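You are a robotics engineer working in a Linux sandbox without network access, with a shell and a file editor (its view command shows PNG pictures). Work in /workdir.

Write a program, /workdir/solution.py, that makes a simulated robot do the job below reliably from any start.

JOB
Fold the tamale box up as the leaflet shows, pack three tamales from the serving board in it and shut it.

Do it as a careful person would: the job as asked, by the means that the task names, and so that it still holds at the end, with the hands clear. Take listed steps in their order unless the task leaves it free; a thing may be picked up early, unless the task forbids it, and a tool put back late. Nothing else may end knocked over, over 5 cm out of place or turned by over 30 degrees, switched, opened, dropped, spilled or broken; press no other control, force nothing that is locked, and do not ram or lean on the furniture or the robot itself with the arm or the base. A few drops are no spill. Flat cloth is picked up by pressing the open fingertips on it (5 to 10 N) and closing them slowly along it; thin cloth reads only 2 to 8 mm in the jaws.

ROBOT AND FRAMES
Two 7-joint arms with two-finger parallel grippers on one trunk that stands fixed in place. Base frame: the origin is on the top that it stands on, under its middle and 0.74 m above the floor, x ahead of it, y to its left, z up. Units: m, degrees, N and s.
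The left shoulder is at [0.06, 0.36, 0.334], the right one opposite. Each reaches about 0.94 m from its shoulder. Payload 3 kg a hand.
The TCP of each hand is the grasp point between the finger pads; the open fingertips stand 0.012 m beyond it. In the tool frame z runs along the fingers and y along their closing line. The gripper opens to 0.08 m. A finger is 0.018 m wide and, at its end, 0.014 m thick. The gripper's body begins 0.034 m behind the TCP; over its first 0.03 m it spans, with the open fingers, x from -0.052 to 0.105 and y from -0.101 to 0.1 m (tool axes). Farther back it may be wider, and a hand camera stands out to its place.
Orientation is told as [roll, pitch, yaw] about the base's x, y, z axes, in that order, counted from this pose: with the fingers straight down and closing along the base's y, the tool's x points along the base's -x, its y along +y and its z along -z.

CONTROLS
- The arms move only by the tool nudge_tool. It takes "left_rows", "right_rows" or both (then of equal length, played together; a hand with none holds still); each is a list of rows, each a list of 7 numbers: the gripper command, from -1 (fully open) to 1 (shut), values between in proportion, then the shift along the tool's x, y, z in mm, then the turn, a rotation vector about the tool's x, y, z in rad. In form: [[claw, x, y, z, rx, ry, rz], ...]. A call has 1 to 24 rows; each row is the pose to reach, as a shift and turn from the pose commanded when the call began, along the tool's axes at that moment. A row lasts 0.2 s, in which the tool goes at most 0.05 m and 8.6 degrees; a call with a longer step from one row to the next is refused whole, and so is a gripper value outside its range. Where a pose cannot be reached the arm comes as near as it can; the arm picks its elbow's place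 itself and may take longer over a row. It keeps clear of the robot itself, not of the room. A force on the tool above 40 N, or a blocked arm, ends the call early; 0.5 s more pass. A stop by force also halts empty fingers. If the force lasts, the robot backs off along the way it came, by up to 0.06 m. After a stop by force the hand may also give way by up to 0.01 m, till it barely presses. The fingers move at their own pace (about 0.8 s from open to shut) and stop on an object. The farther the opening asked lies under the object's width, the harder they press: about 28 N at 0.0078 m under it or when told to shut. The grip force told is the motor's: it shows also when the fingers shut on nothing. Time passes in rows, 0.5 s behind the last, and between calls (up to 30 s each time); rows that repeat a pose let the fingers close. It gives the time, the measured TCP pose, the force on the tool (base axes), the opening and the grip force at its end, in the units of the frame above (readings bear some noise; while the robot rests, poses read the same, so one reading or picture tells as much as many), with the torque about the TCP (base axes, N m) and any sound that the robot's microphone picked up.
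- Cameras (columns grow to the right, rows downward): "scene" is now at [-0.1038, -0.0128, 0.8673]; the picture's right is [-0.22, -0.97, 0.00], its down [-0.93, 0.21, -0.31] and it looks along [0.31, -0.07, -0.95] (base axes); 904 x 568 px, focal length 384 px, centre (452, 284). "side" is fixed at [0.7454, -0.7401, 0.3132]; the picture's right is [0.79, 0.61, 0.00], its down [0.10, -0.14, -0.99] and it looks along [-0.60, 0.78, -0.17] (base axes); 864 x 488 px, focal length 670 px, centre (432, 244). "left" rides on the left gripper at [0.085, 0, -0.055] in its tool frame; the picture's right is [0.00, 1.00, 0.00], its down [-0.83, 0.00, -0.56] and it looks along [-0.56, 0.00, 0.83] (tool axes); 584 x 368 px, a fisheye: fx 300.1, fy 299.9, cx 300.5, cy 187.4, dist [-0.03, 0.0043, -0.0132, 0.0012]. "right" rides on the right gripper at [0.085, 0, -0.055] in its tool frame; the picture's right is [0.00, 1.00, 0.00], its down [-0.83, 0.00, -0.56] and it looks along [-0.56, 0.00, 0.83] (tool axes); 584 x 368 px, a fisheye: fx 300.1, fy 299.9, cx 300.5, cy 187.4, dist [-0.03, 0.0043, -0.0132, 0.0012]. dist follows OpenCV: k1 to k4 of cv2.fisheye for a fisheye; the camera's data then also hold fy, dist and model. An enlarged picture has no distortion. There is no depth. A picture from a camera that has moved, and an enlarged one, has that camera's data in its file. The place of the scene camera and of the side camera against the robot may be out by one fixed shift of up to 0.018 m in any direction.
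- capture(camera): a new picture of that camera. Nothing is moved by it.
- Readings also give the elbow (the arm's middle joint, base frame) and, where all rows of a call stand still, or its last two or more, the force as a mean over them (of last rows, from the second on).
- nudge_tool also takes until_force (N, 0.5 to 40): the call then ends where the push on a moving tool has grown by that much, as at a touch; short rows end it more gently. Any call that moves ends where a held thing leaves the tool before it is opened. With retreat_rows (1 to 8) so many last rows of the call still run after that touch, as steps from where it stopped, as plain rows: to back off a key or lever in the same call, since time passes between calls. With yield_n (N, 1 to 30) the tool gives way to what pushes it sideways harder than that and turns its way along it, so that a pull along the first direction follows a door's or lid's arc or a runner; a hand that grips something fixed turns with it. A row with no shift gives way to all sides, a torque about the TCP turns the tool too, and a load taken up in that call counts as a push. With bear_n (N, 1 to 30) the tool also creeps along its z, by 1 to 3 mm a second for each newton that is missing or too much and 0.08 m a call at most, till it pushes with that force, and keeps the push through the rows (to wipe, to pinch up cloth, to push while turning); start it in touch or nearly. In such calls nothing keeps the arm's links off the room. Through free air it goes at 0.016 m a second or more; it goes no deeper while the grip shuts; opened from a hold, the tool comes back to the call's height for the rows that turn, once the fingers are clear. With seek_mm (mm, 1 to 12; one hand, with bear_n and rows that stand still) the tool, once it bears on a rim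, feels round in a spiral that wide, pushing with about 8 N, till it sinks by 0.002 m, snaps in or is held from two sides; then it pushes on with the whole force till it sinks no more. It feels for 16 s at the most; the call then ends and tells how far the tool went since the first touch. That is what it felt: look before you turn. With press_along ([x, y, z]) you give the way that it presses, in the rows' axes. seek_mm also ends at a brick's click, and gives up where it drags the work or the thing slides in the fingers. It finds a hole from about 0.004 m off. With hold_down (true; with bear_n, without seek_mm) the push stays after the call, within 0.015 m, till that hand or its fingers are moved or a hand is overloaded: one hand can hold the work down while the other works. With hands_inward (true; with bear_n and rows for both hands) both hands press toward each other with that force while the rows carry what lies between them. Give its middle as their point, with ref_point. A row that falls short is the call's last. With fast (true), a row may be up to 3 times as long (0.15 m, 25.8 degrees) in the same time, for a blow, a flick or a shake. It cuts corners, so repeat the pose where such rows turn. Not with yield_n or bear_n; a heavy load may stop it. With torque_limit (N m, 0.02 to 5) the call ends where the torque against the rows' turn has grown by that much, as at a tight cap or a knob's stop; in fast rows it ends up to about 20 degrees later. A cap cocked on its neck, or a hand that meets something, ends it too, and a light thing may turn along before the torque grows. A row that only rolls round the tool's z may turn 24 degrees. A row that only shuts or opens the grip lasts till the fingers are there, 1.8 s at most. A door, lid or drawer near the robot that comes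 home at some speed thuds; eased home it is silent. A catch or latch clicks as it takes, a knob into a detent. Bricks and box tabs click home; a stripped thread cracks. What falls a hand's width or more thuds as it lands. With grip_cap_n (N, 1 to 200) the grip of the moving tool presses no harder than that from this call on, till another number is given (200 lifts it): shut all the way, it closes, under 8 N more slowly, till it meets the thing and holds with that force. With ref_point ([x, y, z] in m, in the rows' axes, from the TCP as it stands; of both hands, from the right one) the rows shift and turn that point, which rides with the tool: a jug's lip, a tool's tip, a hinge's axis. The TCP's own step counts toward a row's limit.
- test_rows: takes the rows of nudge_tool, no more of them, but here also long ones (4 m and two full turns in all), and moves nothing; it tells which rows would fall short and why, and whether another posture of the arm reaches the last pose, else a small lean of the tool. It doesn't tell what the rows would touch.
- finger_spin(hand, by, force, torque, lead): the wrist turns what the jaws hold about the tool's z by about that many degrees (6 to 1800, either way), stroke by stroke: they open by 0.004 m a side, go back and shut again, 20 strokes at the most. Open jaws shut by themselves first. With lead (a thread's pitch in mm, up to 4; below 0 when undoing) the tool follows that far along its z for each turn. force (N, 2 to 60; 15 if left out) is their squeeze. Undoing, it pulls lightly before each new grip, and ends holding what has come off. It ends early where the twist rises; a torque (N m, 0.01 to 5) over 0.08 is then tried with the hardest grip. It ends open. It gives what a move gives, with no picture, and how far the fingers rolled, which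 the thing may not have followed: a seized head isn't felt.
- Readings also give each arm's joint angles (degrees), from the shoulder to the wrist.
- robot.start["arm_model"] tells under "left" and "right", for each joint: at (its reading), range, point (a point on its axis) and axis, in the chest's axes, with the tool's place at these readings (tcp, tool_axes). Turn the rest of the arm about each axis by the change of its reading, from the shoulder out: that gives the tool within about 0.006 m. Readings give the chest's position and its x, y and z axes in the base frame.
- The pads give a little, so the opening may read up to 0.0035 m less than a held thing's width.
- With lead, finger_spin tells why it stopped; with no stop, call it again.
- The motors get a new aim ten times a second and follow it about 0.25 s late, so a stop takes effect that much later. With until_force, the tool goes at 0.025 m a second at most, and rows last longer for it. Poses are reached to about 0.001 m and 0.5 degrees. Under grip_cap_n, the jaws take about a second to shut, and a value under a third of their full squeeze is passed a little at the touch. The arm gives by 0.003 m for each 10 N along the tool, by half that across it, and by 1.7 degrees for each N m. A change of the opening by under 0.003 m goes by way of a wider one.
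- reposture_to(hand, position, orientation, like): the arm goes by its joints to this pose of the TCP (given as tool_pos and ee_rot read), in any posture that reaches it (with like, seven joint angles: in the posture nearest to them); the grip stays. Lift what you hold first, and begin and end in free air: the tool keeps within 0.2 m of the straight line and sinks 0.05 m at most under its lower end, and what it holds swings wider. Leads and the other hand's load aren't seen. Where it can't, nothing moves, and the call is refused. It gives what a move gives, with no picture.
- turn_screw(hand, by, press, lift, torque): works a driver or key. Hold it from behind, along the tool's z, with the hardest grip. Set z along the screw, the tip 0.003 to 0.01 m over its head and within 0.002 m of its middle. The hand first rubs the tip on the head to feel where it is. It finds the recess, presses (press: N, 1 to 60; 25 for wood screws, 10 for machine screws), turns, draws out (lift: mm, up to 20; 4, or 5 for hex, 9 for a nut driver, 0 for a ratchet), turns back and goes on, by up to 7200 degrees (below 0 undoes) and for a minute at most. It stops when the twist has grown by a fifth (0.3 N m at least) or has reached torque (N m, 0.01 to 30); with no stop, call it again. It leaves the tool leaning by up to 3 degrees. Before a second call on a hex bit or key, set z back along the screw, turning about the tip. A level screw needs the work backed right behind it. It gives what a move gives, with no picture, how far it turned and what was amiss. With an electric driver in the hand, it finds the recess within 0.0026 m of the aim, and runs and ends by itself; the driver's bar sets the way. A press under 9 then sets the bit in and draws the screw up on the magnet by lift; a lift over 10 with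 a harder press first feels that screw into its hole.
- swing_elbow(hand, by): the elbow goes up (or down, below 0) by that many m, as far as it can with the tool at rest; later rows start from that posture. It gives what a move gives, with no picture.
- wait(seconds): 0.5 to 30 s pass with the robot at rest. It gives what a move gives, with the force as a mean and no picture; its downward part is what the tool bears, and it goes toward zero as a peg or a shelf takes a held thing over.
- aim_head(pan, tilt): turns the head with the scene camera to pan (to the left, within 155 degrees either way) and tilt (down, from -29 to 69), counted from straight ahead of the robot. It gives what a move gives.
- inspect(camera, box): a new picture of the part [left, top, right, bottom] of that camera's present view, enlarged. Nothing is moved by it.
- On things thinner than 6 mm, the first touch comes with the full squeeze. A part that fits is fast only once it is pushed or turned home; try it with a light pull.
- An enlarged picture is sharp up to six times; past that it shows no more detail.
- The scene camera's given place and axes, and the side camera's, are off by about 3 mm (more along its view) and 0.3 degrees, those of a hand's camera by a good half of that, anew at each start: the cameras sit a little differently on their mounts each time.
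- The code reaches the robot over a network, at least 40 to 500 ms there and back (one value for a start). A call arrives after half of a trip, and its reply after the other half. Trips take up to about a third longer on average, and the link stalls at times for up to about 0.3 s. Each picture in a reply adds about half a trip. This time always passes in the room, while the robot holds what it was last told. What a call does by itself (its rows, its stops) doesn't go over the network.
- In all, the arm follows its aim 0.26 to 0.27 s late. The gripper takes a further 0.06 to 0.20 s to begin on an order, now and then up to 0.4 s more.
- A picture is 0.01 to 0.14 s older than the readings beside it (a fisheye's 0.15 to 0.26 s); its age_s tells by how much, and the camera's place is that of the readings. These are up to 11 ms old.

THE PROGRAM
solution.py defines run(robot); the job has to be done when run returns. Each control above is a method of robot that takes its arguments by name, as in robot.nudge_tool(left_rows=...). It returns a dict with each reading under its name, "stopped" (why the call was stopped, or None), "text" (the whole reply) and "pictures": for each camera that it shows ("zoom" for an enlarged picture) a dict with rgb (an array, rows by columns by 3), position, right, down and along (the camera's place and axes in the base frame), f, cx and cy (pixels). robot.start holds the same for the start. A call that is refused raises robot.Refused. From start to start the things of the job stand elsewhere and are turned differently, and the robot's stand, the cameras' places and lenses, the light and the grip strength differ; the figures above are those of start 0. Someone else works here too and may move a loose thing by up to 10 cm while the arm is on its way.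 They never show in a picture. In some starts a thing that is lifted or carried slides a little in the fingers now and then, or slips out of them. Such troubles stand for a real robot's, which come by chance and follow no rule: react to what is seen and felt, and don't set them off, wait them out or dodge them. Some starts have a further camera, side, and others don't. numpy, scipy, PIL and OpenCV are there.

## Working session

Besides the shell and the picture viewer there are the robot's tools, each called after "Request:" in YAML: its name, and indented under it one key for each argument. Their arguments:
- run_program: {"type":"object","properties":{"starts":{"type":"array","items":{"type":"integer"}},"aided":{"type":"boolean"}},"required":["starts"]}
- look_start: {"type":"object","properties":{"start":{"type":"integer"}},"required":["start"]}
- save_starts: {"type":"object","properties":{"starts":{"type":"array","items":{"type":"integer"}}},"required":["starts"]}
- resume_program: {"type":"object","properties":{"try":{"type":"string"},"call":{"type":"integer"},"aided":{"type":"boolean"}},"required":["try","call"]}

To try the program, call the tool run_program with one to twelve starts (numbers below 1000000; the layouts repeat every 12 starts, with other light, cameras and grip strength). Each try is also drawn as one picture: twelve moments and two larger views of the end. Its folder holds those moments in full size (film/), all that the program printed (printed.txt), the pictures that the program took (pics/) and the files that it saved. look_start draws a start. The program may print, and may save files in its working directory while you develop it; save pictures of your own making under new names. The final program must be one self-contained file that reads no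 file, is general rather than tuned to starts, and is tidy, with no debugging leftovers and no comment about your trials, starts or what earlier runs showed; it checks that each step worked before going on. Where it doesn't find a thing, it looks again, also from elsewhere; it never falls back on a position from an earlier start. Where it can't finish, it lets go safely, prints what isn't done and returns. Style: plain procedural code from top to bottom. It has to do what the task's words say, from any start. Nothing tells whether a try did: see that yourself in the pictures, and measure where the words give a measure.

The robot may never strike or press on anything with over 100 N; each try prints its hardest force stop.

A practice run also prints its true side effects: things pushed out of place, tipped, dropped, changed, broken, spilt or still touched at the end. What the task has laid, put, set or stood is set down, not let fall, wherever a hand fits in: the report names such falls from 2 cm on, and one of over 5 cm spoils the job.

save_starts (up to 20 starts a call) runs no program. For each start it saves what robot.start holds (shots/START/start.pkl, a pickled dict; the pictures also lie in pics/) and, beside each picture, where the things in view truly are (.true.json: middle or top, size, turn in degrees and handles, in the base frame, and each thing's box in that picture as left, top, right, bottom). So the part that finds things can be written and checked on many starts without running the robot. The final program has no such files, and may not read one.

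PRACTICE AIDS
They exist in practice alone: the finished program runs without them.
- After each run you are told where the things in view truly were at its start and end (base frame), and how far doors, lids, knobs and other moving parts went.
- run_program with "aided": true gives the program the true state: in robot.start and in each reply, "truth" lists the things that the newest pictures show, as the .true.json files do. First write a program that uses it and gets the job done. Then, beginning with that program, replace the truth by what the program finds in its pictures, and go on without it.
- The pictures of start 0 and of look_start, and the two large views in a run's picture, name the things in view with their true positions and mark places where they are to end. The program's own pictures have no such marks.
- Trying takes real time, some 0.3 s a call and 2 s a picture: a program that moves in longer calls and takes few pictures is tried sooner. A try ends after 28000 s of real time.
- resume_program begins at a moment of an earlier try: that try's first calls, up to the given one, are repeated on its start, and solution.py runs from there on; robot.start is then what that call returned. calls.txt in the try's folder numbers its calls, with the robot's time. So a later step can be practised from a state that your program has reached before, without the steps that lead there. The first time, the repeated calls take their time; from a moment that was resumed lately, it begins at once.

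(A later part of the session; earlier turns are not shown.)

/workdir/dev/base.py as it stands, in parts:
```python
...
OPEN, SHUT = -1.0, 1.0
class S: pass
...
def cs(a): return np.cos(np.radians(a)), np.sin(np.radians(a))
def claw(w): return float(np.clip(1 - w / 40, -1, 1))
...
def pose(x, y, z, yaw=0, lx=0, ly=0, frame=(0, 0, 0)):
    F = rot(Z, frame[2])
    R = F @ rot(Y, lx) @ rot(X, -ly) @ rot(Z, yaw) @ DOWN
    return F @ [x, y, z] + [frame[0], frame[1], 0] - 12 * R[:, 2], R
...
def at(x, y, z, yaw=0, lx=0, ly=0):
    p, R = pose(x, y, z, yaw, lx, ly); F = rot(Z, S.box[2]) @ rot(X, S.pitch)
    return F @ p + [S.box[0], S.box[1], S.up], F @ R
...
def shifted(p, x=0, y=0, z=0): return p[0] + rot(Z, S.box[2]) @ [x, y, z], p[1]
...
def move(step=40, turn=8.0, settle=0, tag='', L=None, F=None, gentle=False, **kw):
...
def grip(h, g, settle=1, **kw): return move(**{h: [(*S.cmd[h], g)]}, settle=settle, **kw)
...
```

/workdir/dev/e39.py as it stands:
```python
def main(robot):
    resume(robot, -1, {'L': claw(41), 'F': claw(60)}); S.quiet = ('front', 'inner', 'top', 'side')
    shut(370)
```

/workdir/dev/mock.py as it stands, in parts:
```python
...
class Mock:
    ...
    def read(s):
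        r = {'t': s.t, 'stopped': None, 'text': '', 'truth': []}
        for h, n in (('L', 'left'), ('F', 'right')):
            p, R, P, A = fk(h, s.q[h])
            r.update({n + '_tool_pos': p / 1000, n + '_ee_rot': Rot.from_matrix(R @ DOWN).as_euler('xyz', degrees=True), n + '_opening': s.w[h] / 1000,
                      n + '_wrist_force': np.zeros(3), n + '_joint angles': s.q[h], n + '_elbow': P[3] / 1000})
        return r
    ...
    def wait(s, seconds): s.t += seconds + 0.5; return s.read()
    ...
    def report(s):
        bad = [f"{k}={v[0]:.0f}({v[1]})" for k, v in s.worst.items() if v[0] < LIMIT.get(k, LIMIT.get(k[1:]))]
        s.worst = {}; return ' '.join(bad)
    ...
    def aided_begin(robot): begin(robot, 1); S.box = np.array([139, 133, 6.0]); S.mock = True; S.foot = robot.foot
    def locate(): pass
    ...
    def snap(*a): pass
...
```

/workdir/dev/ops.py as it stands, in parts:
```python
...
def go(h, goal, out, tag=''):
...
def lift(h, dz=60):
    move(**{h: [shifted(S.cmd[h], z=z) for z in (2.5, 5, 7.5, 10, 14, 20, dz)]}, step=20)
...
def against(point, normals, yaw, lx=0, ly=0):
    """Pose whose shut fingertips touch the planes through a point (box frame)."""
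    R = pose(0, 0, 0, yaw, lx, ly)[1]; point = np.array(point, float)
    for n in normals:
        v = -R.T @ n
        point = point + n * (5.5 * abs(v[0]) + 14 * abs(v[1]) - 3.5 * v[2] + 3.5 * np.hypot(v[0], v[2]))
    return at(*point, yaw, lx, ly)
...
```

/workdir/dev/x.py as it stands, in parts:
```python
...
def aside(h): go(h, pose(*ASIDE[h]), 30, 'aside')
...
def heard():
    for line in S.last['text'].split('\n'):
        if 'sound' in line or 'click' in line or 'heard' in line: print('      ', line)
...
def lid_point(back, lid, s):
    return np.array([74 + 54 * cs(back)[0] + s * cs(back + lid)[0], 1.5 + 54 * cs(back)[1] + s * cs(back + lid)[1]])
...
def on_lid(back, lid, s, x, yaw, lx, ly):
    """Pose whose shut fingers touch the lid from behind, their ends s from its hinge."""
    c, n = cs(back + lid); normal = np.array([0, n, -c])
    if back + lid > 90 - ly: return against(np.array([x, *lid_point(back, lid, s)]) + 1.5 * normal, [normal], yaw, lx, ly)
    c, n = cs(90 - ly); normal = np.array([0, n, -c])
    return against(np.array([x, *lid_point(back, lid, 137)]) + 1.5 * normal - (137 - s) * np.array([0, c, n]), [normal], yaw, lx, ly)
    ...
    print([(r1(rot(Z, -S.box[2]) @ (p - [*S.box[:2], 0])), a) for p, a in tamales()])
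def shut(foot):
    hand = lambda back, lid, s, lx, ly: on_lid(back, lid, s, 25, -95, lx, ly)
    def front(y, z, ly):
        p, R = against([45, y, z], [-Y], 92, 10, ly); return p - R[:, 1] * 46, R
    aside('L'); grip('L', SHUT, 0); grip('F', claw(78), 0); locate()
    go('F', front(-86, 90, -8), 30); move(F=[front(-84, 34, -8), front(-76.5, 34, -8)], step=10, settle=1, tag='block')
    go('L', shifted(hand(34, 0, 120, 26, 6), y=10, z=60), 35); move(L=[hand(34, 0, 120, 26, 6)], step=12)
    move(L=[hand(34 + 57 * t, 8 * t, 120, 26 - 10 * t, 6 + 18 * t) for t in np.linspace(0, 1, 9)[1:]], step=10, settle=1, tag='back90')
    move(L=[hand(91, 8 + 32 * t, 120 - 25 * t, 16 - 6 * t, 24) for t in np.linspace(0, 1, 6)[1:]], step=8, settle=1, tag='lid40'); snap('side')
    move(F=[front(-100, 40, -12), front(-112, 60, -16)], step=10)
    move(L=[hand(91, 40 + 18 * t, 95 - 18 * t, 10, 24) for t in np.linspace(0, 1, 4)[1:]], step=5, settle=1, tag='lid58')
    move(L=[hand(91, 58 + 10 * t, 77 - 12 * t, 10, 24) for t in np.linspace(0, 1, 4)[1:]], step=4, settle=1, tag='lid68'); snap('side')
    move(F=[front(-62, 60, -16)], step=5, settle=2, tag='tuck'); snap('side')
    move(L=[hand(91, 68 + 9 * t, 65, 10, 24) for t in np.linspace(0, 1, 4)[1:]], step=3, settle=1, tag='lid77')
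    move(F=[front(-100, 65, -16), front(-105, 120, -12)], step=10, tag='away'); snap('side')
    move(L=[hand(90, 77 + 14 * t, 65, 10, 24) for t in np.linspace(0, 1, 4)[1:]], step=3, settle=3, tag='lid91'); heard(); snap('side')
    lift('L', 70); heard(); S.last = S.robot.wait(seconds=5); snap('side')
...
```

Request:
resume_program:
  try: "075_start7"
  call: 304
  aided: true

```text
start 7: the program ran to its end; ended at 728 s after 23 calls; force stops 0; side effects: tamale box lid is still touched; picture: runs/078_start7/film.png
truly, at the start (base frame, m): tamale box middle [0.139, -0.133, 0.002], turned 174.0 degrees; tamale middle [0.146, 0.195, 0.022], turned -180.0 degrees; tamale box inside top [0.139, -0.135, 0.003], turned 174.0 degrees; tamale middle [0.228, 0.195, 0.022], turned -175.0 degrees; tamale middle [0.064, 0.195, 0.022], turned 175.0 degrees; box leaflet middle [0.466, -0.182, 0.133], turned -87.0 degrees; door lever middle [0.772, 0.612, 0.281], turned to -0.0 degrees (shut 0.0, open 40.0); tamale box left front ear middle [0.261, -0.045, 0.002], turned to -0.0 degrees (shut 90.0, open 0.0); serving board middle [0.146, 0.195, 0.006], turned -90.0 degrees; tamale box left side middle [0.252, -0.144, 0.002], turned to -0.0 degrees (shut 90.0, open 0.0)
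truly, at the end (base frame, m): tamale box middle [0.244, 0.034, 0.002], turned 180.0 degrees; tamale middle [0.3, 0.034, 0.013], turned -179.0 degrees; tamale middle [0.187, 0.032, 0.013], turned -180.0 degrees; tamale middle [0.243, 0.034, 0.013], turned -180.0 degrees; tamale box lid flap middle [0.244, 0.088, 0.136], turned to 31.2 degrees (shut 90.0, open 0.0); tamale box lid middle [0.244, 0.01, 0.094], turned to 61.4 degrees (shut 90.0, open 0.0); tamale box left lid wing middle [0.324, 0.024, 0.08], turned to 95.0 degrees (shut 90.0, open 0.0); tamale box wall top middle [0.244, 0.105, 0.055], turned to 83.1 degrees (shut 90.0, open 0.0); tamale box right lid wing middle [0.162, 0.025, 0.08], turned to 92.3 degrees (shut 90.0, open 0.0); tamale box left side middle [0.331, 0.034, 0.028], turned to 89.1 degrees (shut 90.0, open 0.0); tamale box inner wall middle [0.244, 0.102, 0.029], turned to 96.1 degrees (shut 90.0, open 0.0); tamale box front wall middle [0.244, 0.109, 0.028], turned to 89.5 degrees (shut 90.0, open 0.0); tamale box left back ear middle [0.301, -0.036, 0.028], turned to 90.0 degrees (shut 90.0, open 0.0); tamale box back wall middle [0.243, -0.043, 0.028], turned to 82.9 degrees (shut 90.0, open 0.0); tamale box right side middle [0.157, 0.035, 0.028], turned to 89.1 degrees (shut 90.0, open 0.0); tamale box right back ear middle [0.186, -0.036, 0.028], turned to 90.1 degrees (shut 90.0, open 0.0)
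truly, parts that move: door lever turns from 0 (shut) to 40 (open) degrees: -0 at the start, -0 to -0 on the way, -0 at the end; tamale box left front ear turns from 90 (shut) to 0 (open) degrees: -0 at the start, -0 to -0 on the way, -0 at the end; tamale box left side turns from 90 (shut) to 0 (open) degrees: -0 at the start, -0 to 89.2 on the way, 89.1 at the end; tamale box lid turns from 90 (shut) to 0 (open) degrees: 56.8 at the start, 56.8 to 87.7 on the way, 61.4 at the end; tamale box left lid wing turns from 90 (shut) to 0 (open) degrees: 95.2 at the start, 95 to 95.2 on the way, 95 at the end; tamale box lid flap turns from 90 (shut) to 0 (open) degrees: 61.5 at the start, 9.4 to 88.6 on the way, 31.2 at the end; tamale box left back ear turns from 90 (shut) to 0 (open) degrees: 99.2 at the start, 89.3 to 99.2 on the way, 90 at the end; tamale box back wall turns from 90 (shut) to 0 (open) degrees: 90.7 at the start, 82.9 to 90.7 on the way, 82.9 at the end
,-5  | back=91 lid=62 lidflap=62 box=[243.0 -43.0 -2.0]
ready t=699 F=[89.3 -90.0 97.8] e=[-1.1 0.4 -0.2] f=[0.1 1.0 -0.4] q4,5=163,-43  | back=91 lid=62 lidflap=62 box=[243.0 -43.0 -2.0]
tuck62 t=700 L=[24.6 8.0 92.3] e=[-0.4 -0.0 -0.8] f=[0.2 0.3 0.5] q4,5=156,-5 F=[89.3 -85.7 89.1] e=[-1.0 0.4 0.8] f=[-0.1 -0.3 0.3] q4,5=162,-43  | back=91 lid=62 lidflap=64 box=[243.0 -43.0 -2.0]
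tuck75 t=702 L=[24.7 8.1 92.4] e=[-0.3 0.1 -0.7] f=[-0.1 0.6 1.1] q4,5=156,-5 F=[90.7 -76.4 86.8] e=[0.3 1.2 1.1] f=[-0.3 -1.1 0.3] q4,5=161,-43  | back=91 lid=62 lidflap=79 box=[243.0 -43.0 -2.0]
tuck88 t=704 L=[24.7 8.0 92.3] e=[-0.3 -0.0 -0.8] f=[0.1 0.8 0.2] q4,5=156,-5 F=[90.3 -69.6 86.6] e=[-0.0 1.1 2.7] f=[-0.0 -1.4 0.1] q4,5=160,-43  | back=90 lid=63 lidflap=89 box=[243.0 -43.0 -2.0]
tuck98 t=705 L=[24.7 8.1 92.3] e=[-0.3 0.1 -0.8] f=[-0.4 0.9 0.3] q4,5=156,-5 F=[90.1 -64.7 85.1] e=[-0.3 1.0 1.5] f=[0.1 -1.5 0.7] q4,5=160,-43  | back=86 lid=69 lidflap=88 box=[243.0 -42.0 -2.0]
tuck108 t=706 L=[24.6 8.0 92.3] e=[-0.4 -0.0 -0.8] f=[0.3 0.4 0.4] q4,5=156,-5 F=[88.9 -61.4 84.2] e=[-1.5 -0.3 1.0] f=[0.1 -1.6 0.9] q4,5=160,-43  | back=86 lid=70 lidflap=87 box=[243.0 -40.0 -1.0]
   SNAP back=86 lid=70 lidflap=87 box=[243.0 -40.0 -1.0]
lid66 t=708 L=[25.3 5.5 86.8] e=[0.3 -0.0 -1.5] f=[-0.3 0.0 0.0] q4,5=155,-5 F=[89.1 -63.9 75.4] e=[-1.2 0.1 1.1] f=[0.2 -0.8 0.8] q4,5=160,-44  | back=86 lid=75 lidflap=80 box=[243.0 -38.0 -1.0]
lid70 t=710 L=[24.7 3.1 83.5] e=[-0.3 -0.4 -0.4] f=[-0.4 1.3 2.3] q4,5=155,-5 F=[89.4 -65.6 67.1] e=[-1.0 0.6 1.9] f=[1.1 -1.8 2.2] q4,5=159,-45  | back=86 lid=77 lidflap=76 box=[244.0 -37.0 0.0]
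lid73 t=712 L=[25.2 2.6 82.3] e=[0.2 0.4 1.8] f=[-5.3 3.1 11.0] q4,5=154,-5 F=[89.3 -68.2 61.8] e=[-1.0 -0.7 3.5] f=[0.5 -6.1 10.2] q4,5=159,-45  | back=86 lid=77 lidflap=76 box=[244.0 -37.0 0.0]
lid76 t=714 L=[25.5 2.3 76.7] e=[0.5 1.3 -0.3] f=[-0.6 2.8 2.6] q4,5=154,-5 F=[90.0 -69.0 52.8] e=[-0.3 -0.7 1.5] f=[-0.1 -6.3 4.8] q4,5=159,-47  | back=87 lid=82 lidflap=67 box=[244.0 -34.0 0.0]
   SNAP back=87 lid=82 lidflap=67 box=[244.0 -34.0 0.0]
away t=716 F=[89.2 -111.8 113.5] e=[-1.1 0.2 1.1] f=[-0.3 0.3 -0.4] q4,5=164,-41  | back=88 lid=81 lidflap=62 box=[244.0 -34.0 0.0]
   SNAP back=88 lid=81 lidflap=62 box=[244.0 -34.0 0.0]
lid91 t=720 L=[25.1 -2.3 62.5] e=[0.1 -0.2 3.4] f=[1.9 2.5 14.2] q4,5=153,-5  | back=90 lid=88 lidflap=9 box=[244.0 -34.0 0.0]
   SNAP back=90 lid=88 lidflap=9 box=[244.0 -34.0 0.0]
   SNAP back=83 lid=61 lidflap=31 box=[244.0 -34.0 0.0]
```

```bash
cd /workdir; cat dev/mock.py; cat /tmp/mk4.py; cat dev/opt.py; cat /tmp/o17.py
```

```text
"""kinematic stand-in: python3 dev/mock.py eN [foot] ; prints clearances per tagged move (canonical frame, m=+1)"""
import sys; sys.path.insert(0, '/workdir/dev')
from kin import *
HAND = np.array([[0, y, -57, 23] for y in np.linspace(-77, 77, 9)] + [[0, y, -82, 28] for y in np.linspace(-72, 72, 7)] + [[-36, 0, -60, 17], [90, 0, -62, 16], [65, 0, -72, 9], [40, 0, -82, 12], [-30, -30, -125, 28]], float)
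def parts(h, q, w=0):
    p, R, P, A = fk(h, q); out = {}
    def cap(n, a, b, r): out[n] = np.array([np.r_[x, r] for x in np.linspace(a, b, max(2, int(np.linalg.norm(b - a) / 22)))])
    u = (P[2] - P[1]) / np.linalg.norm(P[2] - P[1]); f = A[4] * np.sign(A[4] @ (P[4] - P[3])); side = -A[5] if h == 'L' else A[5]
    cap('col', P[0] - [0, 0, 300], P[0], 62); cap('l2', P[1] - 60 * A[1], P[1] + 60 * A[1], 60); cap('l3', P[1], P[2] - 70 * u, 60)
    cap('elb', P[3] - 55 * A[3], P[3] + 55 * A[3], 58); cap('fore', P[4] - 310 * f, P[4] - 210 * f, 58)
    cap('strip', P[4] - 200 * f + 70 * side, P[4] - 60 * f + 80 * side, 28); cap('wrist', P[4] + 70 * side, P[4] - 10 * side, 50)
    z = R[:, 2]; cap('l7', p - 260 * z, p - 140 * z, 44)
    H = np.vstack([HAND[:-1], [[0, s * (w / 2 + 7), zz, 9] for s in (1, -1) for zz in (3, -12, -26)]])
    out['hand'] = np.c_[H[:, :3] @ R.T + p, H[:, 3]]
    return out
def flat(d, keys=None):
    keys = keys or list(d); return np.vstack([d[k] for k in keys]), sum(([k] * len(d[k]) for k in keys), [])
def near(a, b):
    D = np.linalg.norm(a[0][:, None, :3] - b[0][None, :, :3], axis=2) - a[0][:, None, 3] - b[0][None, :, 3]
    i, j = np.unravel_index(D.argmin(), D.shape); return D[i, j], a[1][i] + '/' + b[1][j]
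POLES = (np.vstack([np.c_[np.linspace([0, 0, 0], [-104, s * 20, 867], 45), np.full(45, 13)] for s in (1, -1)] + [[[0, 0, z, 37] for z in (10, 35, 60, 85)]]), [''] * 94)
TRAY = {'box': None}
RIM = np.array([[x, -72, 50, 4] for x in np.linspace(-87, 87, 16)] + [[s * 86.5, y, 52, 2] for s in (1, -1) for y in np.linspace(-70, 72, 14)], float)
def clear(q, w, foot, hands='LF'):
    d = {h: parts(h, q[h], w[h]) for h in 'LF'}; a = {h: flat(d[h]) for h in 'LF'}
    out = {'arms': near(a['L'], a['F'])}
    for h in hands:
        out[h + 'pole'] = near(a[h], POLES)
        out[h + 'self'] = near(flat(d[h], ['strip', 'wrist', 'l7', 'hand']), flat(d[h], ['col', 'l2', 'l3']))
        b = a[h][0]; zc = np.clip((b[:, 2] + 0.5 * (b[:, 0] - foot)) / 1.25, 0, 265)
        e = np.linalg.norm(b[:, :3] - np.c_[foot + 0.5 * zc, np.clip(b[:, 1], -40, 420), zc], axis=1) * np.where((b[:, 0] > foot + 0.5 * b[:, 2]) & (b[:, 2] < 265) & (b[:, 1] > -40), -1, 1) - b[:, 3]
        out[h + 'leaf'] = (e.min(), a[h][1][e.argmin()])
        if TRAY['box'] is not None:
            bx = TRAY['box'](); c_, s_ = np.cos(np.radians(bx[2])), np.sin(np.radians(bx[2])); rim = RIM.copy(); rim[:, :2] = RIM[:, :2] @ [[c_, s_], [-s_, c_]] + bx[:2]
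            body = d[h]['hand'][:20]; out[h + 'tray'] = near((body, ['body'] * 16 + ['black', 'cam', 'arm', 'arm']), (rim, [''] * len(rim)))
        out[h + 'table'] = ((d[h]['hand'][:20, 2] - d[h]['hand'][:20, 3]).min(), '')
        m = np.minimum(q[h] - LO, HI - q[h]); out[h + 'lim'] = (m.min(), f'j{m.argmin() + 1}')
    return out
LIMIT = {'arms': 25, 'pole': 24, 'self': 53, 'leaf': 12, 'lim': 6, 'tray': 3, 'table': 8}
class Mock:
    class Refused(Exception): pass
    def __init__(s, foot=350):
        s.q = {'L': np.array([25.11, 8.71, 4.27, 111.68, -0.74, 59.64, 29.68]), 'F': np.array([1.94, -18.21, 4.53, 147.43, 1.82, 50.75, 5.11])}
        s.w = {'L': 80, 'F': 80}; s.t = 0; s.foot = foot; s.worst = {}; s.start = s.read()
    def read(s):
        r = {'t': s.t, 'stopped': None, 'text': '', 'truth': []}
        for h, n in (('L', 'left'), ('F', 'right')):
            p, R, P, A = fk(h, s.q[h])
            r.update({n + '_tool_pos': p / 1000, n + '_ee_rot': Rot.from_matrix(R @ DOWN).as_euler('xyz', degrees=True), n + '_opening': s.w[h] / 1000,
                      n + '_wrist_force': np.zeros(3), n + '_joint angles': s.q[h], n + '_elbow': P[3] / 1000})
        return r
    def note(s, hands):
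        for k, v in clear(s.q, s.w, s.foot, hands).items():
            if k not in s.worst or v[0] < s.worst[k][0]: s.worst[k] = v
    def nudge_tool(s, left_rows=None, right_rows=None, **kw):
        rows = {h: r for h, r in (('L', left_rows), ('F', right_rows)) if r}; base = {h: fk(h, s.q[h])[:2] for h in rows}; last = None
        for i in range(len(next(iter(rows.values())))):
            for h in rows:
                r = rows[h][i]; p, R = base[h]; goal = (p + R @ r[1:4], R @ Rot.from_rotvec(r[4:]).as_matrix()); cur = fk(h, s.q[h])[:2]
                n = 1 + int(np.linalg.norm(goal[0] - cur[0]) / 15)
                for t in np.linspace(0, 1, n + 1)[1:]:
                    q = ik(h, between(cur, goal, t), s.q[h])
                    if q is None: s.worst[h + 'lim'] = (-99, 'ik')
                    else: s.q[h] = q
                s.w[h] = (1 - r[0]) * 40
            s.t += 0.2
            qq = np.r_[s.q['L'], s.q['F']]
            if last is None or np.abs(qq - last).max() > 1.5: s.note(list(rows)); last = qq
        s.note(list(rows)); s.t += 0.9
        return s.read()
    def wait(s, seconds): s.t += seconds + 0.5; return s.read()
    def capture(s, camera): return s.read()
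    def swing_elbow(s, hand, by):
        h = 'L' if hand == 'left' else 'F'; goal = fk(h, s.q[h])[:2]; z = lambda q: fk(h, q)[2][3][2]; want = z(s.q[h]) + 1000 * by
        prev = None; extra = {}
        for k in range(150):
            v = np.linalg.svd(jac(h, s.q[h])[2])[2][-1]; v = v * (np.sign(v[6] - v[4]) * -np.sign(by) if prev is None else np.sign(v @ prev)); prev = v
            q = ik(h, goal, s.q[h] + 3 * v)
            if (z(s.q[h]) - want) * np.sign(by) > -5: break
            if by > 0 and z(q) < z(s.q[h]) + 0.15 * (abs(v[0]) < 0.6): extra = {'out of reach': 1}; break
            s.q[h] = q
            if k % 3 == 0: s.note([h])
        s.t += 1.3; return {**s.read(), **extra}
    def reposture_to(s, hand, position, orientation, like):
        h = 'L' if hand == 'left' else 'F'; goal = (1000 * np.array(position), Rot.from_euler('xyz', orientation, degrees=True).as_matrix() @ DOWN)
        q1 = ik(h, goal, like); q0 = s.q[h]
        a = fk(h, q0)[0]; dev = np.zeros(3)
        for t in np.linspace(0, 1, 20):
            s.q[h] = q0 + t * (q1 - q0); s.note([h]); d = fk(h, s.q[h])[0] - a - t * (goal[0] - a); dev = max(dev, d, key=np.linalg.norm)
        if np.linalg.norm(dev) > 40: print('   wander', np.round(dev))
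        s.t += 4; return s.read()
    def report(s):
        bad = [f"{k}={v[0]:.0f}({v[1]})" for k, v in s.worst.items() if v[0] < LIMIT.get(k, LIMIT.get(k[1:]))]
        s.worst = {}; return ' '.join(bad)
if __name__ == '__main__':
    exec(open('/workdir/dev/base.py').read()); exec(open('/workdir/dev/ops.py').read()); exec(open(f'/workdir/dev/{sys.argv[1]}.py').read())
    def show(tag, hands):
        bad = S.robot.report()
        if bad or (tag and len(sys.argv) > 3): print(f"{tag:8s} t={S.last['t']:.0f}", *[f"{h}{np.round(measured(h)[0]).astype(int).tolist()} q{np.round(S.robot.q[h]).astype(int).tolist()}".replace(', ', ',') for h in hands], '!!' * bool(bad), bad)
    def aided_begin(robot): begin(robot, 1); S.box = np.array([139, 133, 6.0]); S.mock = True; S.foot = robot.foot
    def locate(): pass
    def posture(h): pass
    def snap(*a): pass
    real_slide = slide
    def slide(goal, *a): real_slide(goal, *a); S.box = S.box + (goal - S.box) / 1.1
    main(Mock(float(sys.argv[2]) if len(sys.argv) > 2 else 350))
def tamales(): return [(np.array([x,-195,22.]),0) for x in (228,146,64)]
def main(robot):
    robot.q={'L':np.array([-57,19,84,162,-31,35,54.]),'F':np.array([12,44,63,135,-86,33,87.])}; robot.start=robot.read()
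    aided_begin(robot); foot = S.foot
    S.box=np.array([176,-22,-3.]); robot.report()
    tuck_flap(foot); back_up(foot); pack(foot); shut(foot)
"""search of two-arm set-ups: make(v) gives {hand: [poses]}; sL, sF are swings (degrees of self-motion) from the highest elbow"""
import sys; sys.path.insert(0, '/workdir/dev')
from mock import *
exec(open('/workdir/dev/base.py').read()); exec(open('/workdir/dev/ops.py').read())
S.model = AM
def posture_at(h, goal, out):
    side = 1 if h == 'L' else -1; p, R = goal
    azimuth = np.degrees(np.arctan2(360 - side * p[1], p[0] - 60))
    yaw = (side * np.degrees(np.arctan2(-R[1, 0], -R[0, 0])) + 250) % 360 - 250
    q = np.array([azimuth - 2 * out, 15 + abs(out) / 2, 2 * out, 150, -out, 30, azimuth + yaw + out], float)
    for k in range(40):
        a, B, P, A = fk(h, q); psi = elbow_out(h, P)
        e = np.r_[(p - a) / 1000, Rot.from_matrix(R @ B.T).as_rotvec(), np.radians(out - psi)]
        if np.linalg.norm(e) < 3e-4: return q
        g = []
        for i in range(7):
            Q = P.copy(); Q[i + 1:] += 1e-4 * np.cross(A[i], P[i + 1:] - P[i]); g.append(np.radians(elbow_out(h, Q) - psi) / 1e-4 if i < 4 else 0)
        J = np.vstack([np.cross(A, a - P).T / 1000, A.T, g]); d = J.T @ np.linalg.solve(J @ J.T + 1e-5 * np.eye(7), e)
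        q += np.degrees(d * min(1, 0.35 / np.abs(d).max()))
    return None
def score(sets, foot, w, show=False):
    """sets: list of {hand: (psi, [poses])}"""
    total = []
    for paths in sets:
        q = {h: posture_at(h, paths[h][1][0], paths[h][0]) for h in 'LF'}; worst = {}; q0 = dict(q)
        if q['L'] is None or q['F'] is None: return -999
        for i in range(max(len(p[1]) for p in paths.values())):
            for h in 'LF':
                P = paths[h][1]
                if 0 < i < len(P):
                    for t in (0.5, 1):
                        q[h] = ik(h, between(P[i - 1], P[i], t), q[h])
                        if q[h] is None: return -999
            for k, v in clear(q, w, foot).items():
                if k not in worst or v[0] < worst[k][0]: worst[k] = v
        total += [(v[0] - LIMIT.get(k, LIMIT.get(k[1:]))) * (2 if 'leaf' in k or 'lim' in k else 1) for k, v in worst.items()]
        if show: print('   ', {h: np.round(q0[h]).astype(int).tolist() for h in 'LF'}, ' '.join(f"{k}={v[0]:.0f}({v[1]})" for k, v in worst.items() if v[0] < 8 + LIMIT.get(k, LIMIT.get(k[1:]))))
    return -6 * np.log(np.exp(-np.array(total) / 6).sum())
def search(make, bounds, foot, w, n=700, seed=0, cost=None):
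    rng = np.random.default_rng(seed); names = list(bounds); lo, hi = np.array([bounds[k] for k in names], float).T
    def f(x, show=False):
        v = dict(zip(names, x)); r = score(make(v), foot, w, show)
        return r - (cost(v) if cost else 0)
    pop = sorted(((f(x), i, x) for i, x in enumerate(lo + (hi - lo) * rng.random((n // 5, len(lo))))), reverse=True)[:8]
    for k in range(n * 4 // 5):
        a, b, c = (pop[i][2] for i in rng.integers(0, len(pop), 3))
        x = np.clip(pop[0][2] * 0.5 + a * 0.5 + 0.7 * (b - c) + (hi - lo) * rng.normal(0, 0.1 * (1 - k / n), len(lo)) * (rng.random(len(lo)) < 0.5), lo, hi)
        pop = sorted(pop + [(f(x), n + k, x)], reverse=True)[:8]
    print(f'foot {foot} score {pop[0][0]:.0f}', {k: int(round(v)) for k, v in zip(names, pop[0][2])}); f(pop[0][2], True)
def arc(s, y, yaw, l0, l1):
    return [against(np.array([s * (86.5 + out), y, z]), [s * X, Z], yaw, s * (l0 + (l1 - l0) * t)) for out, z, t in ((57, 1, 0), (24, 42, 0.55), (-4, 49, 1))]
def misfit(box, foot, farup=False, nearup=False, front=True):
    pts = [(82, -186, 0), (87, -128, 0), (126, 184, 0), (126, 243, 0), (82, 265, 0), (65, 310, 0)] if front else [(87, -76, 0), (126, 184, 0), (126, 243, 0), (82, 265, 0), (65, 310, 0)]
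    side = lambda up: [(112, -109, 45), (108, -128, 37), (90, -128, 3), (112, 112, 45)] if up else [(127, -128, 0), (138, -109, 0), (138, 112, 0)]
    P = np.array([p for p in pts + side(farup)] + [(-x, y, z) for x, y, z in pts + side(nearup)], float)
    P = P @ rot(Z, box[2]).T + [box[0], box[1], 0]
    leaf = np.minimum(P[:, 0] - 0.5 * P[:, 2] - foot + 8, P[:, 1] + 50).max(); board = np.minimum(-124 - P[:, 1], 295 - P[:, 0]).max()
    return max(leaf, 0) + max(board, 0)

def earpath(s, e, h0, h1, deep=True):
    h0 = np.array(h0, float); h1 = np.array(h1, float)
    pts = [(128, 108, 80, 0), (128, 108, 28, 0), (72, 112, 28, 0.4), (52, 72, 28, 0.7)] + [(88, 36, 28, 1), (70, 45, 85, 1)] * deep
    return [at(s * x, e * y, z, *(h0 + (h1 - h0) * t)) for x, y, z, t in pts]
def earpath(s, e, h0, h1, off=13, final=110):
    h0 = np.array(h0, float); h1 = np.array(h1, float)
    return [at(s * (114 + 1.7 * off), e * 106, z, *h0) for z in (90, 28)] + [ear_pose(s, e, off, a, h0 + (h1 - h0) * min(1, a / 90), 36) for a in (10, 60, final)] + [ear_pose(s, e, off, 20, h1, 90)]
import sys; sys.path.insert(0,'/workdir/dev')
exec(open('/workdir/dev/opt.py').read()); exec(open('/workdir/dev/s5.py').read()); exec(open('/workdir/dev/s6.py').read())
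foot=float(sys.argv[1]); LIMIT['arms']=36; LIMIT['pole']=28
def make(v):
    place([v['cx'],v['cy'],v['yaw'],0,0])
    L=[on_lid(b,l,s,v['gx'],v['ly'],v['lx']*k,ly) for b,l,s,ly,k in ((36,0,120,v['l0'],1),(65,0,120,v['l0'],1),(90,5,120,v['l1'],.7),(90,40,100,v['l1'],.5),(90,69,v['s'],v['l1'],.5),(90,80,v['s'],v['l1'],.5))]
    L.insert(0,shifted(L[0],y=10,z=60))
    f=lambda y,z,ly: against([v['dx'],y,z],[-Y],v['fyaw'],v['fx'],ly)
    F=[f(-80,70,v['f0'])]+[f(-75.5,25,v['f0'])]*4+[f(-95,60,v['f1']),f(-62,60,v['f1'])]
    return [{'L':(v['sL'],L),'F':(v['sF'],F)}]
B=dict(cx=(170,250),cy=(-40,90),yaw=(-10,35),sL=(0,55),sF=(0,55),gx=(20,60),dx=(85,108),ly=(-140,-65),lx=(-5,28),l0=(0,25),l1=(8,30),s=(50,80),fyaw=(80,100),fx=(-2,12),f0=(-15,-6),f1=(-25,-14))
def cost(v):
    c=0; place([v['cx'],v['cy'],v['yaw'],0,0])
    for x,s in ((86,0),(84,137)):
        p=at(x,*lid_point(40,0,s))[0]; c=max(c,min(p[0]-foot-0.5*p[2]+15,p[1]+55))
    for x,y in ((87,-76),(-87,-76),(87,76)):
        p=at(x,y,0)[0]; c=max(c,min(-120-p[1],295-p[0]),p[0]-335,min(p[0]-foot+10,p[1]+55))
    return c
search(make,B,foot,{'L':0,'F':78},n=800,cost=cost,seed=1)
```

```bash
cd /workdir; python3 - <<'E'
s=open('dev/s6.py').read()
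i=s.index("def shut(foot)")
s=s[:i]+'''YAWL = -180; XL = 15; LX = 8
def astride(lid, s, w=None, lean=None):
    """Open jaws over the lid's hinge: one fingertip on the lid, s from the hinge, the other behind the back wall."""
    c, n = cs(91 + lid); on = lid_point(91, lid, s) + 2.5 * np.array([n, -c]); gap = np.array([74.8, 45]) - on
    if w is None: w, lean = np.hypot(*gap), np.degrees(np.arctan2(-gap[1], gap[0]))
    c, n = cs(lean); return (*at(XL, *(on + w / 2 * np.array([c, -n])), YAWL, LX, lean), claw(w))
def shut(foot, skip=0):
    hand = lambda back, lid, s, lx, ly: on_lid(back, lid, s, XL, YAWL, lx, ly)
    def front(y, z, ly):
        p, R = against([45, y, z], [-Y], 92, 10, ly); return p - R[:, 1] * 46, R
    def tuck(lid, flap, r):
        c, n = cs(91 + lid + flap); y, z = lid_point(91, lid, 137) + r * np.array([c, n]) + 1.5 * np.array([n, -c]); return front(y, z - 2.5, -16)
    aside('L'); grip('L', SHUT, 0); grip('F', claw(78), 0); locate()
    go('F', front(-86, 90, -8), 30); move(F=[front(-84, 34, -8), front(-76.5, 34, -8)], step=10, settle=1, tag='block')
    go('L', shifted(hand(28, 0, 136, 22, 12), y=10, z=60), 35); move(L=[hand(28, 0, 136, 22, 12)], step=12, tag='behind')
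    move(L=[hand(28 + 63 * t, 8 * t, 136 - 16 * min(1, 1.5 * t), 22 - 8 * t, 12 + 12 * min(1, 2 * t)) for t in np.linspace(0, 1, 9)[1:]], step=10, settle=1, tag='back90')
    move(L=[hand(91, 8 + 32 * t, 120 - 30 * t, 14 - 6 * t, 24) for t in np.linspace(0, 1, 6)[1:]], step=8, settle=1, tag='lid40')
    move(L=[astride(46, 82, 20, 26), astride(52, 74, 50, 28), astride(58, 66, 78, 30), astride(61, 62, 78, 35), astride(62, 62)], step=5, turn=2, settle=2, tag='astride'); snap('side')
    move(F=[front(-100, 40, -12), front(-112, 95, -16), tuck(62, 45, 36)], step=10, tag='ready')
    for a, r in ((75, 31), (90, 28), (106, 26)):
        move(F=[tuck(62, a, r)], L=[S.cmd['L']], step=4, settle=2, tag=f'tuck{a}')
    snap('left')
    for a in (67, 72, 76):
        move(F=[tuck(a, 106 - (a - 62) * 0.3, 25)], L=[astride(a, 62)], step=3, settle=2, tag=f'lid{a}')
    snap('left')
    move(F=[front(-100, 68, -16), front(-105, 120, -12)], step=10, tag='away'); snap('left')
    move(L=[astride(a, 62) for a in (80, 84, 88, 91)], step=3, settle=3, tag='lid91', until_force=20); heard(); snap('side', 'left')
    move(L=[astride(88, 62, 76, 8)], step=3); lift('L', 70); heard(); S.last = S.robot.wait(seconds=5); snap('side', 'left')
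'''
open('dev/s6.py','w').write(s)
E
cat > /tmp/mk5.py <<'E'
import os
def main(robot):
    global YAWL, XL, LX
    robot.q={'L':np.array([-10,19,40,150,-19,35,24.]),'F':np.array([12,44,63,135,-86,33,87.])}; robot.start=robot.read()
    aided_begin(robot); foot = S.foot; YAWL, XL, LX = eval(os.environ['V'])
    S.box=np.array([min(245,foot-100),-42,-2.]); go('F', pose(470, -400, 280, 30), 15); robot.report()
    shut(foot)
E
cat dev/s[1-6].py /tmp/mk5.py > dev/x.py; export OMP_NUM_THREADS=1; for v in "-180,15,8" "0,15,8"; do echo $v; V=$v python3 dev/mock.py x 370 v | cut -c1-200; done
```

```text
-180,15,8
   wander [172.  49.  75.]
         t=4 F[470,-400,292] q[-151,25,147,146,-16,56,-23] !! arms=-41(wrist/hand)
   wander [-29. -34. -34.]
aside    t=8 L[338,190,282] q[-106,39,136,152,-17,71,27] !! Lleaf=-2(hand)
   wander [52.  6.  7.]
block    t=17 F[334,-131,38] q[-35,32,53,156,-54,19,-21]  
         t=21 L[274,228,158] q[-110,40,118,171,-21,51,-143] !! Llim=3(j4)
behind   t=23 L[273,218,98] q[-91,26,100,171,-16,34,-149] !! Llim=2(j4)
back90   t=30 L[265,30,187] q[-69,30,112,164,-3,21,-131] !! Llim=1(j4)
lid40    t=33 L[262,-18,139] q[-33,21,86,160,5,5,-135]  
astride  t=38 L[263,11,75] q[-21,41,60,165,-2,-19,-149]  
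ready    t=41 F[334,-139,109] q[-67,34,83,163,-43,23,-32] !! Fself=52(strip/l2)
tuck75   t=44 L[263,11,75] q[-21,41,60,165,-2,-19,-149] F[334,-126,97] q[-59,33,76,161,-44,20,-30]  
tuck90   t=46 L[263,11,75] q[-21,41,60,165,-2,-19,-149] F[335,-118,95] q[-56,33,74,160,-44,19,-29]  
tuck106  t=47 L[263,11,75] q[-21,41,60,165,-2,-19,-149] F[335,-111,94] q[-53,33,73,160,-44,19,-28]  
lid67    t=49 L[263,9,73] q[-17,36,61,163,2,-15,-147] F[335,-114,84] q[-50,33,69,160,-45,17,-28]  
lid72    t=51 L[263,8,71] q[-13,31,60,162,4,-11,-145] F[335,-116,72] q[-46,32,64,159,-46,15,-28]  
lid76    t=54 L[263,6,69] q[-9,28,58,161,7,-7,-143] F[335,-118,63] q[-43,33,60,159,-48,13,-27]  
away     t=56 F[333,-160,124] q[-77,34,92,164,-41,30,-34]  
lid91    t=59 L[263,2,62] q[16,18,39,155,8,9,-135]  
0,15,8
   wander [172.  49.  75.]
         t=4 F[470,-400,292] q[-151,25,147,146,-16,56,-23] !! arms=-41(wrist/hand)
   wander [-29. -34. -34.]
aside    t=8 L[338,190,282] q[-106,39,136,152,-17,71,27] !! Lleaf=-2(hand)
   wander [52.  6.  7.]
block    t=17 F[334,-131,38] q[-35,32,53,156,-54,19,-21]  
         t=21 L[274,228,158] q[-110,40,118,171,-21,51,37] !! Llim=3(j4)
behind   t=23 L[273,218,98] q[-91,26,100,171,-16,34,31] !! Llim=2(j4)
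back90   t=30 L[265,30,187] q[-69,30,112,164,-3,21,49] !! Llim=1(j4)
lid40    t=33 L[262,-18,139] q[-33,21,86,160,5,5,45]  
astride  t=38 L[263,11,75] q[-21,41,60,165,-2,-19,31]  
ready    t=41 F[334,-139,109] q[-67,34,83,163,-43,23,-32] !! Fself=52(strip/l2)
tuck75   t=44 L[263,11,75] q[-21,41,60,165,-2,-19,31] F[334,-126,97] q[-59,33,76,161,-44,20,-30]  
tuck90   t=46 L[263,11,75] q[-21,41,60,165,-2,-19,31] F[335,-118,95] q[-56,33,74,160,-44,19,-29]  
tuck106  t=47 L[263,11,75] q[-21,41,60,165,-2,-19,31] F[335,-111,94] q[-53,33,73,160,-44,19,-28]  
lid67    t=49 L[263,9,73] q[-17,36,61,163,2,-15,33] F[335,-114,84] q[-50,33,69,160,-45,17,-28]  
lid72    t=51 L[263,8,71] q[-13,31,60,162,4,-11,35] F[335,-116,72] q[-46,32,64,159,-46,15,-28]  
lid76    t=54 L[263,6,69] q[-9,28,58,161,7,-7,37] F[335,-118,63] q[-43,33,60,159,-48,13,-27]  
away     t=56 F[333,-160,124] q[-77,34,92,164,-41,30,-34]  
lid91    t=59 L[263,2,62] q[16,18,39,155,8,9,45]  
```

```bash
cd /workdir; sed -i 's/^YAWL = -180/YAWL = 0/' dev/s6.py; sed -i "s/'side')$/'side', 'wing', 'ear')/" dev/e39.py; cat dev/base.py dev/ops.py dev/s[1-6].py dev/e39.py > solution.py
```

```text
(no output)
```

Request:
resume_program:
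  try: "073_start7"
  call: 289
  aided: true

```text
start 7: the program ran to its end; ended at 695 s after 16 calls; force stops 4, the hardest at 58 N; side effects: tamale box front is still touched; tamale box lid is still touched; picture: runs/079_start7/film.png
truly, at the start (base frame, m): tamale box middle [0.139, -0.133, 0.002], turned 174.0 degrees; tamale middle [0.146, 0.195, 0.022], turned -180.0 degrees; tamale box inside top [0.139, -0.135, 0.003], turned 174.0 degrees; tamale middle [0.228, 0.195, 0.022], turned -175.0 degrees; tamale middle [0.064, 0.195, 0.022], turned 175.0 degrees; box leaflet middle [0.466, -0.182, 0.133], turned -87.0 degrees; door lever middle [0.772, 0.612, 0.281], turned to -0.0 degrees (shut 0.0, open 40.0); tamale box left front ear middle [0.261, -0.045, 0.002], turned to -0.0 degrees (shut 90.0, open 0.0); serving board middle [0.146, 0.195, 0.006], turned -90.0 degrees; tamale box left side middle [0.252, -0.144, 0.002], turned to -0.0 degrees (shut 90.0, open 0.0)
truly, at the end (base frame, m): tamale box middle [0.246, 0.049, 0.002], turned -180.0 degrees; tamale middle [0.305, 0.055, 0.013], turned -175.0 degrees; tamale box inside top [0.246, 0.047, 0.003], turned -180.0 degrees; tamale middle [0.184, 0.056, 0.013], turned 176.0 degrees; tamale middle [0.245, 0.048, 0.013], turned -179.0 degrees; tamale box lid flap middle [0.246, 0.056, 0.164], turned to 50.2 degrees (shut 90.0, open 0.0); tamale box lid middle [0.246, -0.006, 0.107], turned to 58.2 degrees (shut 90.0, open 0.0); tamale box left side middle [0.333, 0.049, 0.028], turned to 89.2 degrees (shut 90.0, open 0.0); tamale box front wall middle [0.245, 0.123, 0.028], turned to 90.0 degrees (shut 90.0, open 0.0); tamale box left lid wing middle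 [0.326, 0.013, 0.098], turned to 95.3 degrees (shut 90.0, open 0.0); tamale box inner wall middle [0.245, 0.116, 0.029], turned to 95.9 degrees (shut 90.0, open 0.0); tamale box wall top middle [0.245, 0.119, 0.055], turned to 83.3 degrees (shut 90.0, open 0.0); tamale box right lid wing middle [0.165, 0.012, 0.098], turned to 91.4 degrees (shut 90.0, open 0.0); tamale box left back ear middle [0.309, -0.005, 0.028], turned to 123.3 degrees (shut 90.0, open 0.0); tamale box back wall middle [0.247, -0.036, 0.026], turned to 67.3 degrees (shut 90.0, open 0.0); tamale box right back ear middle [0.183, -0.005, 0.029], turned to 127.2 degrees (shut 90.0, open 0.0)
truly, parts that move: door lever turns from 0 (shut) to 40 (open) degrees: -0 at the start, -0 to -0 on the way, -0 at the end; tamale box left front ear turns from 90 (shut) to 0 (open) degrees: -0 at the start, -0 to 90 on the way, 89.6 at the end; tamale box left side turns from 90 (shut) to 0 (open) degrees: -0 at the start, -0 to 89.3 on the way, 89.2 at the end; tamale box wall top turns from 90 (shut) to 0 (open) degrees: 83.2 at the start, 83.2 to 83.3 on the way, 83.3 at the end; tamale box inner wall turns from 90 (shut) to 0 (open) degrees: 95.9 at the start, 95.9 to 96 on the way, 95.9 at the end; tamale box front wall turns from 90 (shut) to 0 (open) degrees: 89.5 at the start, 89.5 to 90.4 on the way, 90 at the end; tamale box left back ear turns from 90 (shut) to 0 (open) degrees: 99.2 at the start, 99.2 to 123.3 on the way, 123.3 at the end; tamale box right back ear turns from 90 (shut) to 0 (open) degrees: 99.2 at the start, 99.2 to 127.2 on the way, 127.2 at the end
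aside t=667 L=[83.7 234.6 270.0] e=[-0.2 -0.5 0.0] f=[0.1 0.2 0.0] q4,5=151,-19  | back=32 lid=3 lidflap=61 box=[243.0 -42.0 -2.0]
block t=676 F=[90.7 -84.6 25.2] e=[0.4 -0.8 -1.0] f=[0.6 0.7 -0.2] q4,5=155,-53  | lidflap=61 box=[243.0 -42.0 -2.0]
behind t=680 L=[15.5 258.4 88.7] e=[0.5 0.2 1.9] f=[-0.3 0.9 1.3] q4,5=171,-17  | lid=3 lidflap=69 box=[243.0 -43.0 -2.0]
back90 t=686 L=[15.8 68.4 176.9] e=[0.8 0.8 0.7] f=[-0.9 1.1 1.2] q4,5=164,-5  | lid=49 lidflap=63 box=[244.0 -44.0 -2.0]
   STOP lid40 in row 8 (right hand): the force on the tool passed its limit at 51 N (the readings are from 6
   STOP lid40 in row 9 (right hand): the force on the tool passed its limit at 57 N (the readings are from 6
   STOP lid40 in row 8 (right hand): the force on the tool passed its limit at 58 N (the readings are from 7
lid40 t=694 L=[18.2 27.5 148.7] e=[0.0 0.0 0.0] f=[-0.8 6.9 8.9] q4,5=161,1 in row 7 (right hand): the force on the tool passed its limit at 56 N (the reading | back=67 lid=58 lidflap=50 box=[246.0 -49.0 0.0]
    L q [-46, 22, 97, 161, 1, 8, 47] elbow [193, 386, 629]
    F q [-34, 31, 52, 156, -53, 18, -21] elbow [263, -421, 577]
   SNAP back=67 lid=58 lidflap=50 box=[246.0 -49.0 0.0]
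ABORTED
```

```bash
cd /workdir; python3 - <<'E'
s=open('dev/s6.py').read()
s=s.replace("hand = lambda back, lid, s, lx, ly: on_lid(back, lid, s, XL, YAWL, lx, ly)","hand = lambda back, lid, s, lx, ly, yaw=-95: on_lid(back, lid, s, XL, yaw, lx, ly)")
s=s.replace("move(L=[hand(91, 8 + 32 * t, 120 - 30 * t, 14 - 6 * t, 24) for t in np.linspace(0, 1, 6)[1:]], step=8, settle=1, tag='lid40')",
"move(L=[hand(91, 8 + 32 * t, 120 - 30 * t, 14 - 6 * t, 24, -95 + 95 * max(0, 1.5 * t - 0.5)) for t in np.linspace(0, 1, 13)[1:]], step=8, settle=1, tag='lid40')")
open('dev/s6.py','w').write(s)
E
cat dev/base.py dev/ops.py dev/s[1-6].py dev/e39.py > solution.py
```

```text
(no output)
```

Request:
resume_program:
  try: "073_start7"
  call: 289
  aided: true

```text
start 7: the program ran to its end; ended at 726 s after 33 calls; force stops 0; side effects: none; picture: runs/080_start7/film.png
truly, at the start (base frame, m): tamale box middle [0.139, -0.133, 0.002], turned 174.0 degrees; tamale middle [0.146, 0.195, 0.022], turned -180.0 degrees; tamale box inside top [0.139, -0.135, 0.003], turned 174.0 degrees; tamale middle [0.228, 0.195, 0.022], turned -175.0 degrees; tamale middle [0.064, 0.195, 0.022], turned 175.0 degrees; box leaflet middle [0.466, -0.182, 0.133], turned -87.0 degrees; door lever middle [0.772, 0.612, 0.281], turned to -0.0 degrees (shut 0.0, open 40.0); tamale box left front ear middle [0.261, -0.045, 0.002], turned to -0.0 degrees (shut 90.0, open 0.0); serving board middle [0.146, 0.195, 0.006], turned -90.0 degrees; tamale box left side middle [0.252, -0.144, 0.002], turned to -0.0 degrees (shut 90.0, open 0.0)
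truly, at the end (base frame, m): tamale box middle [0.246, 0.045, 0.002], turned -180.0 degrees; tamale box lid middle [0.246, 0.039, 0.054], turned to 92.7 degrees (shut 90.0, open 0.0); tamale box back wall middle [0.246, -0.03, 0.028], turned to 88.0 degrees (shut 90.0, open 0.0); tamale box left back ear middle [0.304, -0.025, 0.028], turned to 89.6 degrees (shut 90.0, open 0.0); tamale box wall top middle [0.245, 0.116, 0.055], turned to 83.2 degrees (shut 90.0, open 0.0); tamale box right back ear middle [0.189, -0.026, 0.028], turned to 90.3 degrees (shut 90.0, open 0.0); tamale box left lid wing middle [0.326, 0.042, 0.034], turned to 95.1 degrees (shut 90.0, open 0.0); tamale box front wall middle [0.245, 0.12, 0.028], turned to 89.5 degrees (shut 90.0, open 0.0); tamale box inner wall middle [0.245, 0.113, 0.029], turned to 96.0 degrees (shut 90.0, open 0.0); tamale box lid flap middle [0.245, 0.108, 0.031], turned to 87.2 degrees (shut 90.0, open 0.0); tamale box left side middle [0.332, 0.046, 0.028], turned to 89.4 degrees (shut 90.0, open 0.0); tamale box right lid wing middle [0.164, 0.041, 0.034], turned to 92.3 degrees (shut 90.0, open 0.0); tamale box right side middle [0.159, 0.045, 0.028], turned to 89.4 degrees (shut 90.0, open 0.0); tamale box right front ear middle [0.188, 0.116, 0.028], turned to 89.6 degrees (shut 90.0, open 0.0); serving board middle [0.146, 0.195, 0.006], turned -90.0 degrees; box leaflet middle [0.466, -0.182, 0.133], turned -87.0 degrees
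truly, parts that move: door lever turns from 0 (shut) to 40 (open) degrees: -0 at the start, -0 to -0 on the way, -0 at the end; tamale box left front ear turns from 90 (shut) to 0 (open) degrees: -0 at the start, -0 to 89.6 on the way, 89.6 at the end; tamale box left side turns from 90 (shut) to 0 (open) degrees: -0 at the start, -0 to 89.4 on the way, 89.4 at the end; tamale box wall top turns from 90 (shut) to 0 (open) degrees: 83.2 at the start, 83.2 to 83.2 on the way, 83.2 at the end; tamale box inner wall turns from 90 (shut) to 0 (open) degrees: 95.9 at the start, 95.9 to 96 on the way, 96 at the end; tamale box front wall turns from 90 (shut) to 0 (open) degrees: 89.5 at the start, 89.5 to 89.5 on the way, 89.5 at the end; tamale box left back ear turns from 90 (shut) to 0 (open) degrees: 99.2 at the start, 89.5 to 99.2 on the way, 89.6 at the end; tamale box right back ear turns from 90 (shut) to 0 (open) degrees: 99.2 at the start, 89.6 to 99.2 on the way, 90.3 at the end
-84.5 25.6] e=[0.5 -0.7 -0.6] f=[-0.9 0.1 -0.9] q4,5=155,-53  | lidflap=61 box=[243.0 -42.0 -2.0]
behind t=681 L=[15.1 252.6 89.7] e=[0.1 -0.1 1.7] f=[0.2 0.6 0.0] q4,5=171,-15  | lid=3 lidflap=68 box=[243.0 -42.0 -2.0]
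back90 t=687 L=[15.3 64.4 175.6] e=[0.3 1.0 0.2] f=[-0.4 0.4 -0.2] q4,5=163,-1  | lid=10 lidflap=62 box=[243.0 -43.0 -2.0]
lid40 t=692 L=[15.8 20.1 128.6] e=[0.8 0.1 -0.0] f=[1.4 0.7 0.3] q4,5=157,47  | back=91 lid=40 lidflap=61 box=[247.0 -43.0 -2.0]
astride t=697 L=[15.6 50.4 69.5] e=[0.6 3.5 4.0] f=[-2.1 9.6 13.7] q4,5=163,35  | back=90 lid=59 box=[246.0 -39.0 -1.0]
   SNAP back=90 lid=59 box=[246.0 -39.0 -1.0]
ready t=700 F=[90.5 -91.5 96.8] e=[0.2 -1.0 -1.1] f=[-0.3 -5.5 -2.0] q4,5=163,-43  | back=90 lid=59 lidflap=58 box=[246.0 -42.0 -1.0]
tuck75 t=702 L=[16.1 47.6 65.7] e=[1.1 0.7 0.3] f=[-0.3 0.7 1.1] q4,5=162,35 F=[90.5 -78.1 85.4] e=[0.1 -0.5 -0.2] f=[0.1 -0.8 0.2] q4,5=161,-43  | back=90 lid=62 lidflap=76 box=[246.0 -42.0 -1.0]
tuck90 t=704 L=[16.0 47.8 65.7] e=[1.0 0.9 0.3] f=[0.4 1.3 0.6] q4,5=162,35 F=[90.5 -69.5 83.9] e=[0.1 0.3 0.6] f=[-0.2 -1.2 0.6] q4,5=160,-42  | back=90 lid=63 lidflap=91 box=[246.0 -42.0 -1.0]
tuck106 t=706 L=[16.0 48.1 65.8] e=[1.0 1.2 0.4] f=[-0.1 2.7 0.7] q4,5=162,35 F=[90.8 -61.6 82.4] e=[0.4 0.6 0.0] f=[0.2 -2.6 0.6] q4,5=159,-42  | back=90 lid=63 lidflap=105 box=[246.0 -42.0 -1.0]
   SNAP back=90 lid=63 lidflap=105 box=[246.0 -42.0 -1.0]
lid67 t=708 L=[14.8 45.0 63.5] e=[-0.2 -0.7 0.5] f=[-0.8 2.8 0.8] q4,5=160,40 F=[90.3 -65.9 73.0] e=[-0.0 -0.5 0.9] f=[0.1 -2.6 0.2] q4,5=159,-43  | back=90 lid=67 lidflap=104 box=[246.0 -43.0 -1.0]
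lid72 t=709 L=[14.3 44.4 61.2] e=[-0.7 -0.3 0.7] f=[-0.3 2.0 0.9] q4,5=159,44 F=[89.8 -68.3 61.3] e=[-0.5 -0.4 0.7] f=[0.2 -1.9 0.3] q4,5=159,-45  | back=90 lid=72 lidflap=103 box=[246.0 -44.0 0.0]
lid76 t=711 L=[14.6 43.4 59.3] e=[-0.4 -0.6 0.9] f=[0.1 2.4 -0.1] q4,5=157,46 F=[90.7 -69.3 50.8] e=[0.3 -0.1 -0.5] f=[-0.1 -2.5 0.2] q4,5=158,-47  | back=90 lid=76 lidflap=102 box=[246.0 -44.0 0.0]
   SNAP back=90 lid=76 lidflap=102 box=[246.0 -44.0 0.0]
away t=714 F=[91.2 -112.1 112.9] e=[0.9 -0.0 0.5] f=[-0.2 -0.4 0.0] q4,5=164,-40  | back=89 lid=76 lidflap=97 box=[246.0 -45.0 0.0]
   SNAP back=89 lid=76 lidflap=97 box=[246.0 -45.0 0.0]
lid91 t=716 L=[14.6 43.1 51.2] e=[-0.4 0.2 0.8] f=[-0.1 0.3 2.2] q4,5=154,29  | back=88 lid=93 lidflap=87 box=[246.0 -45.0 0.0]
   SNAP back=88 lid=93 lidflap=87 box=[246.0 -45.0 0.0]
   SNAP back=88 lid=93 lidflap=87 box=[246.0 -45.0 0.0]
```

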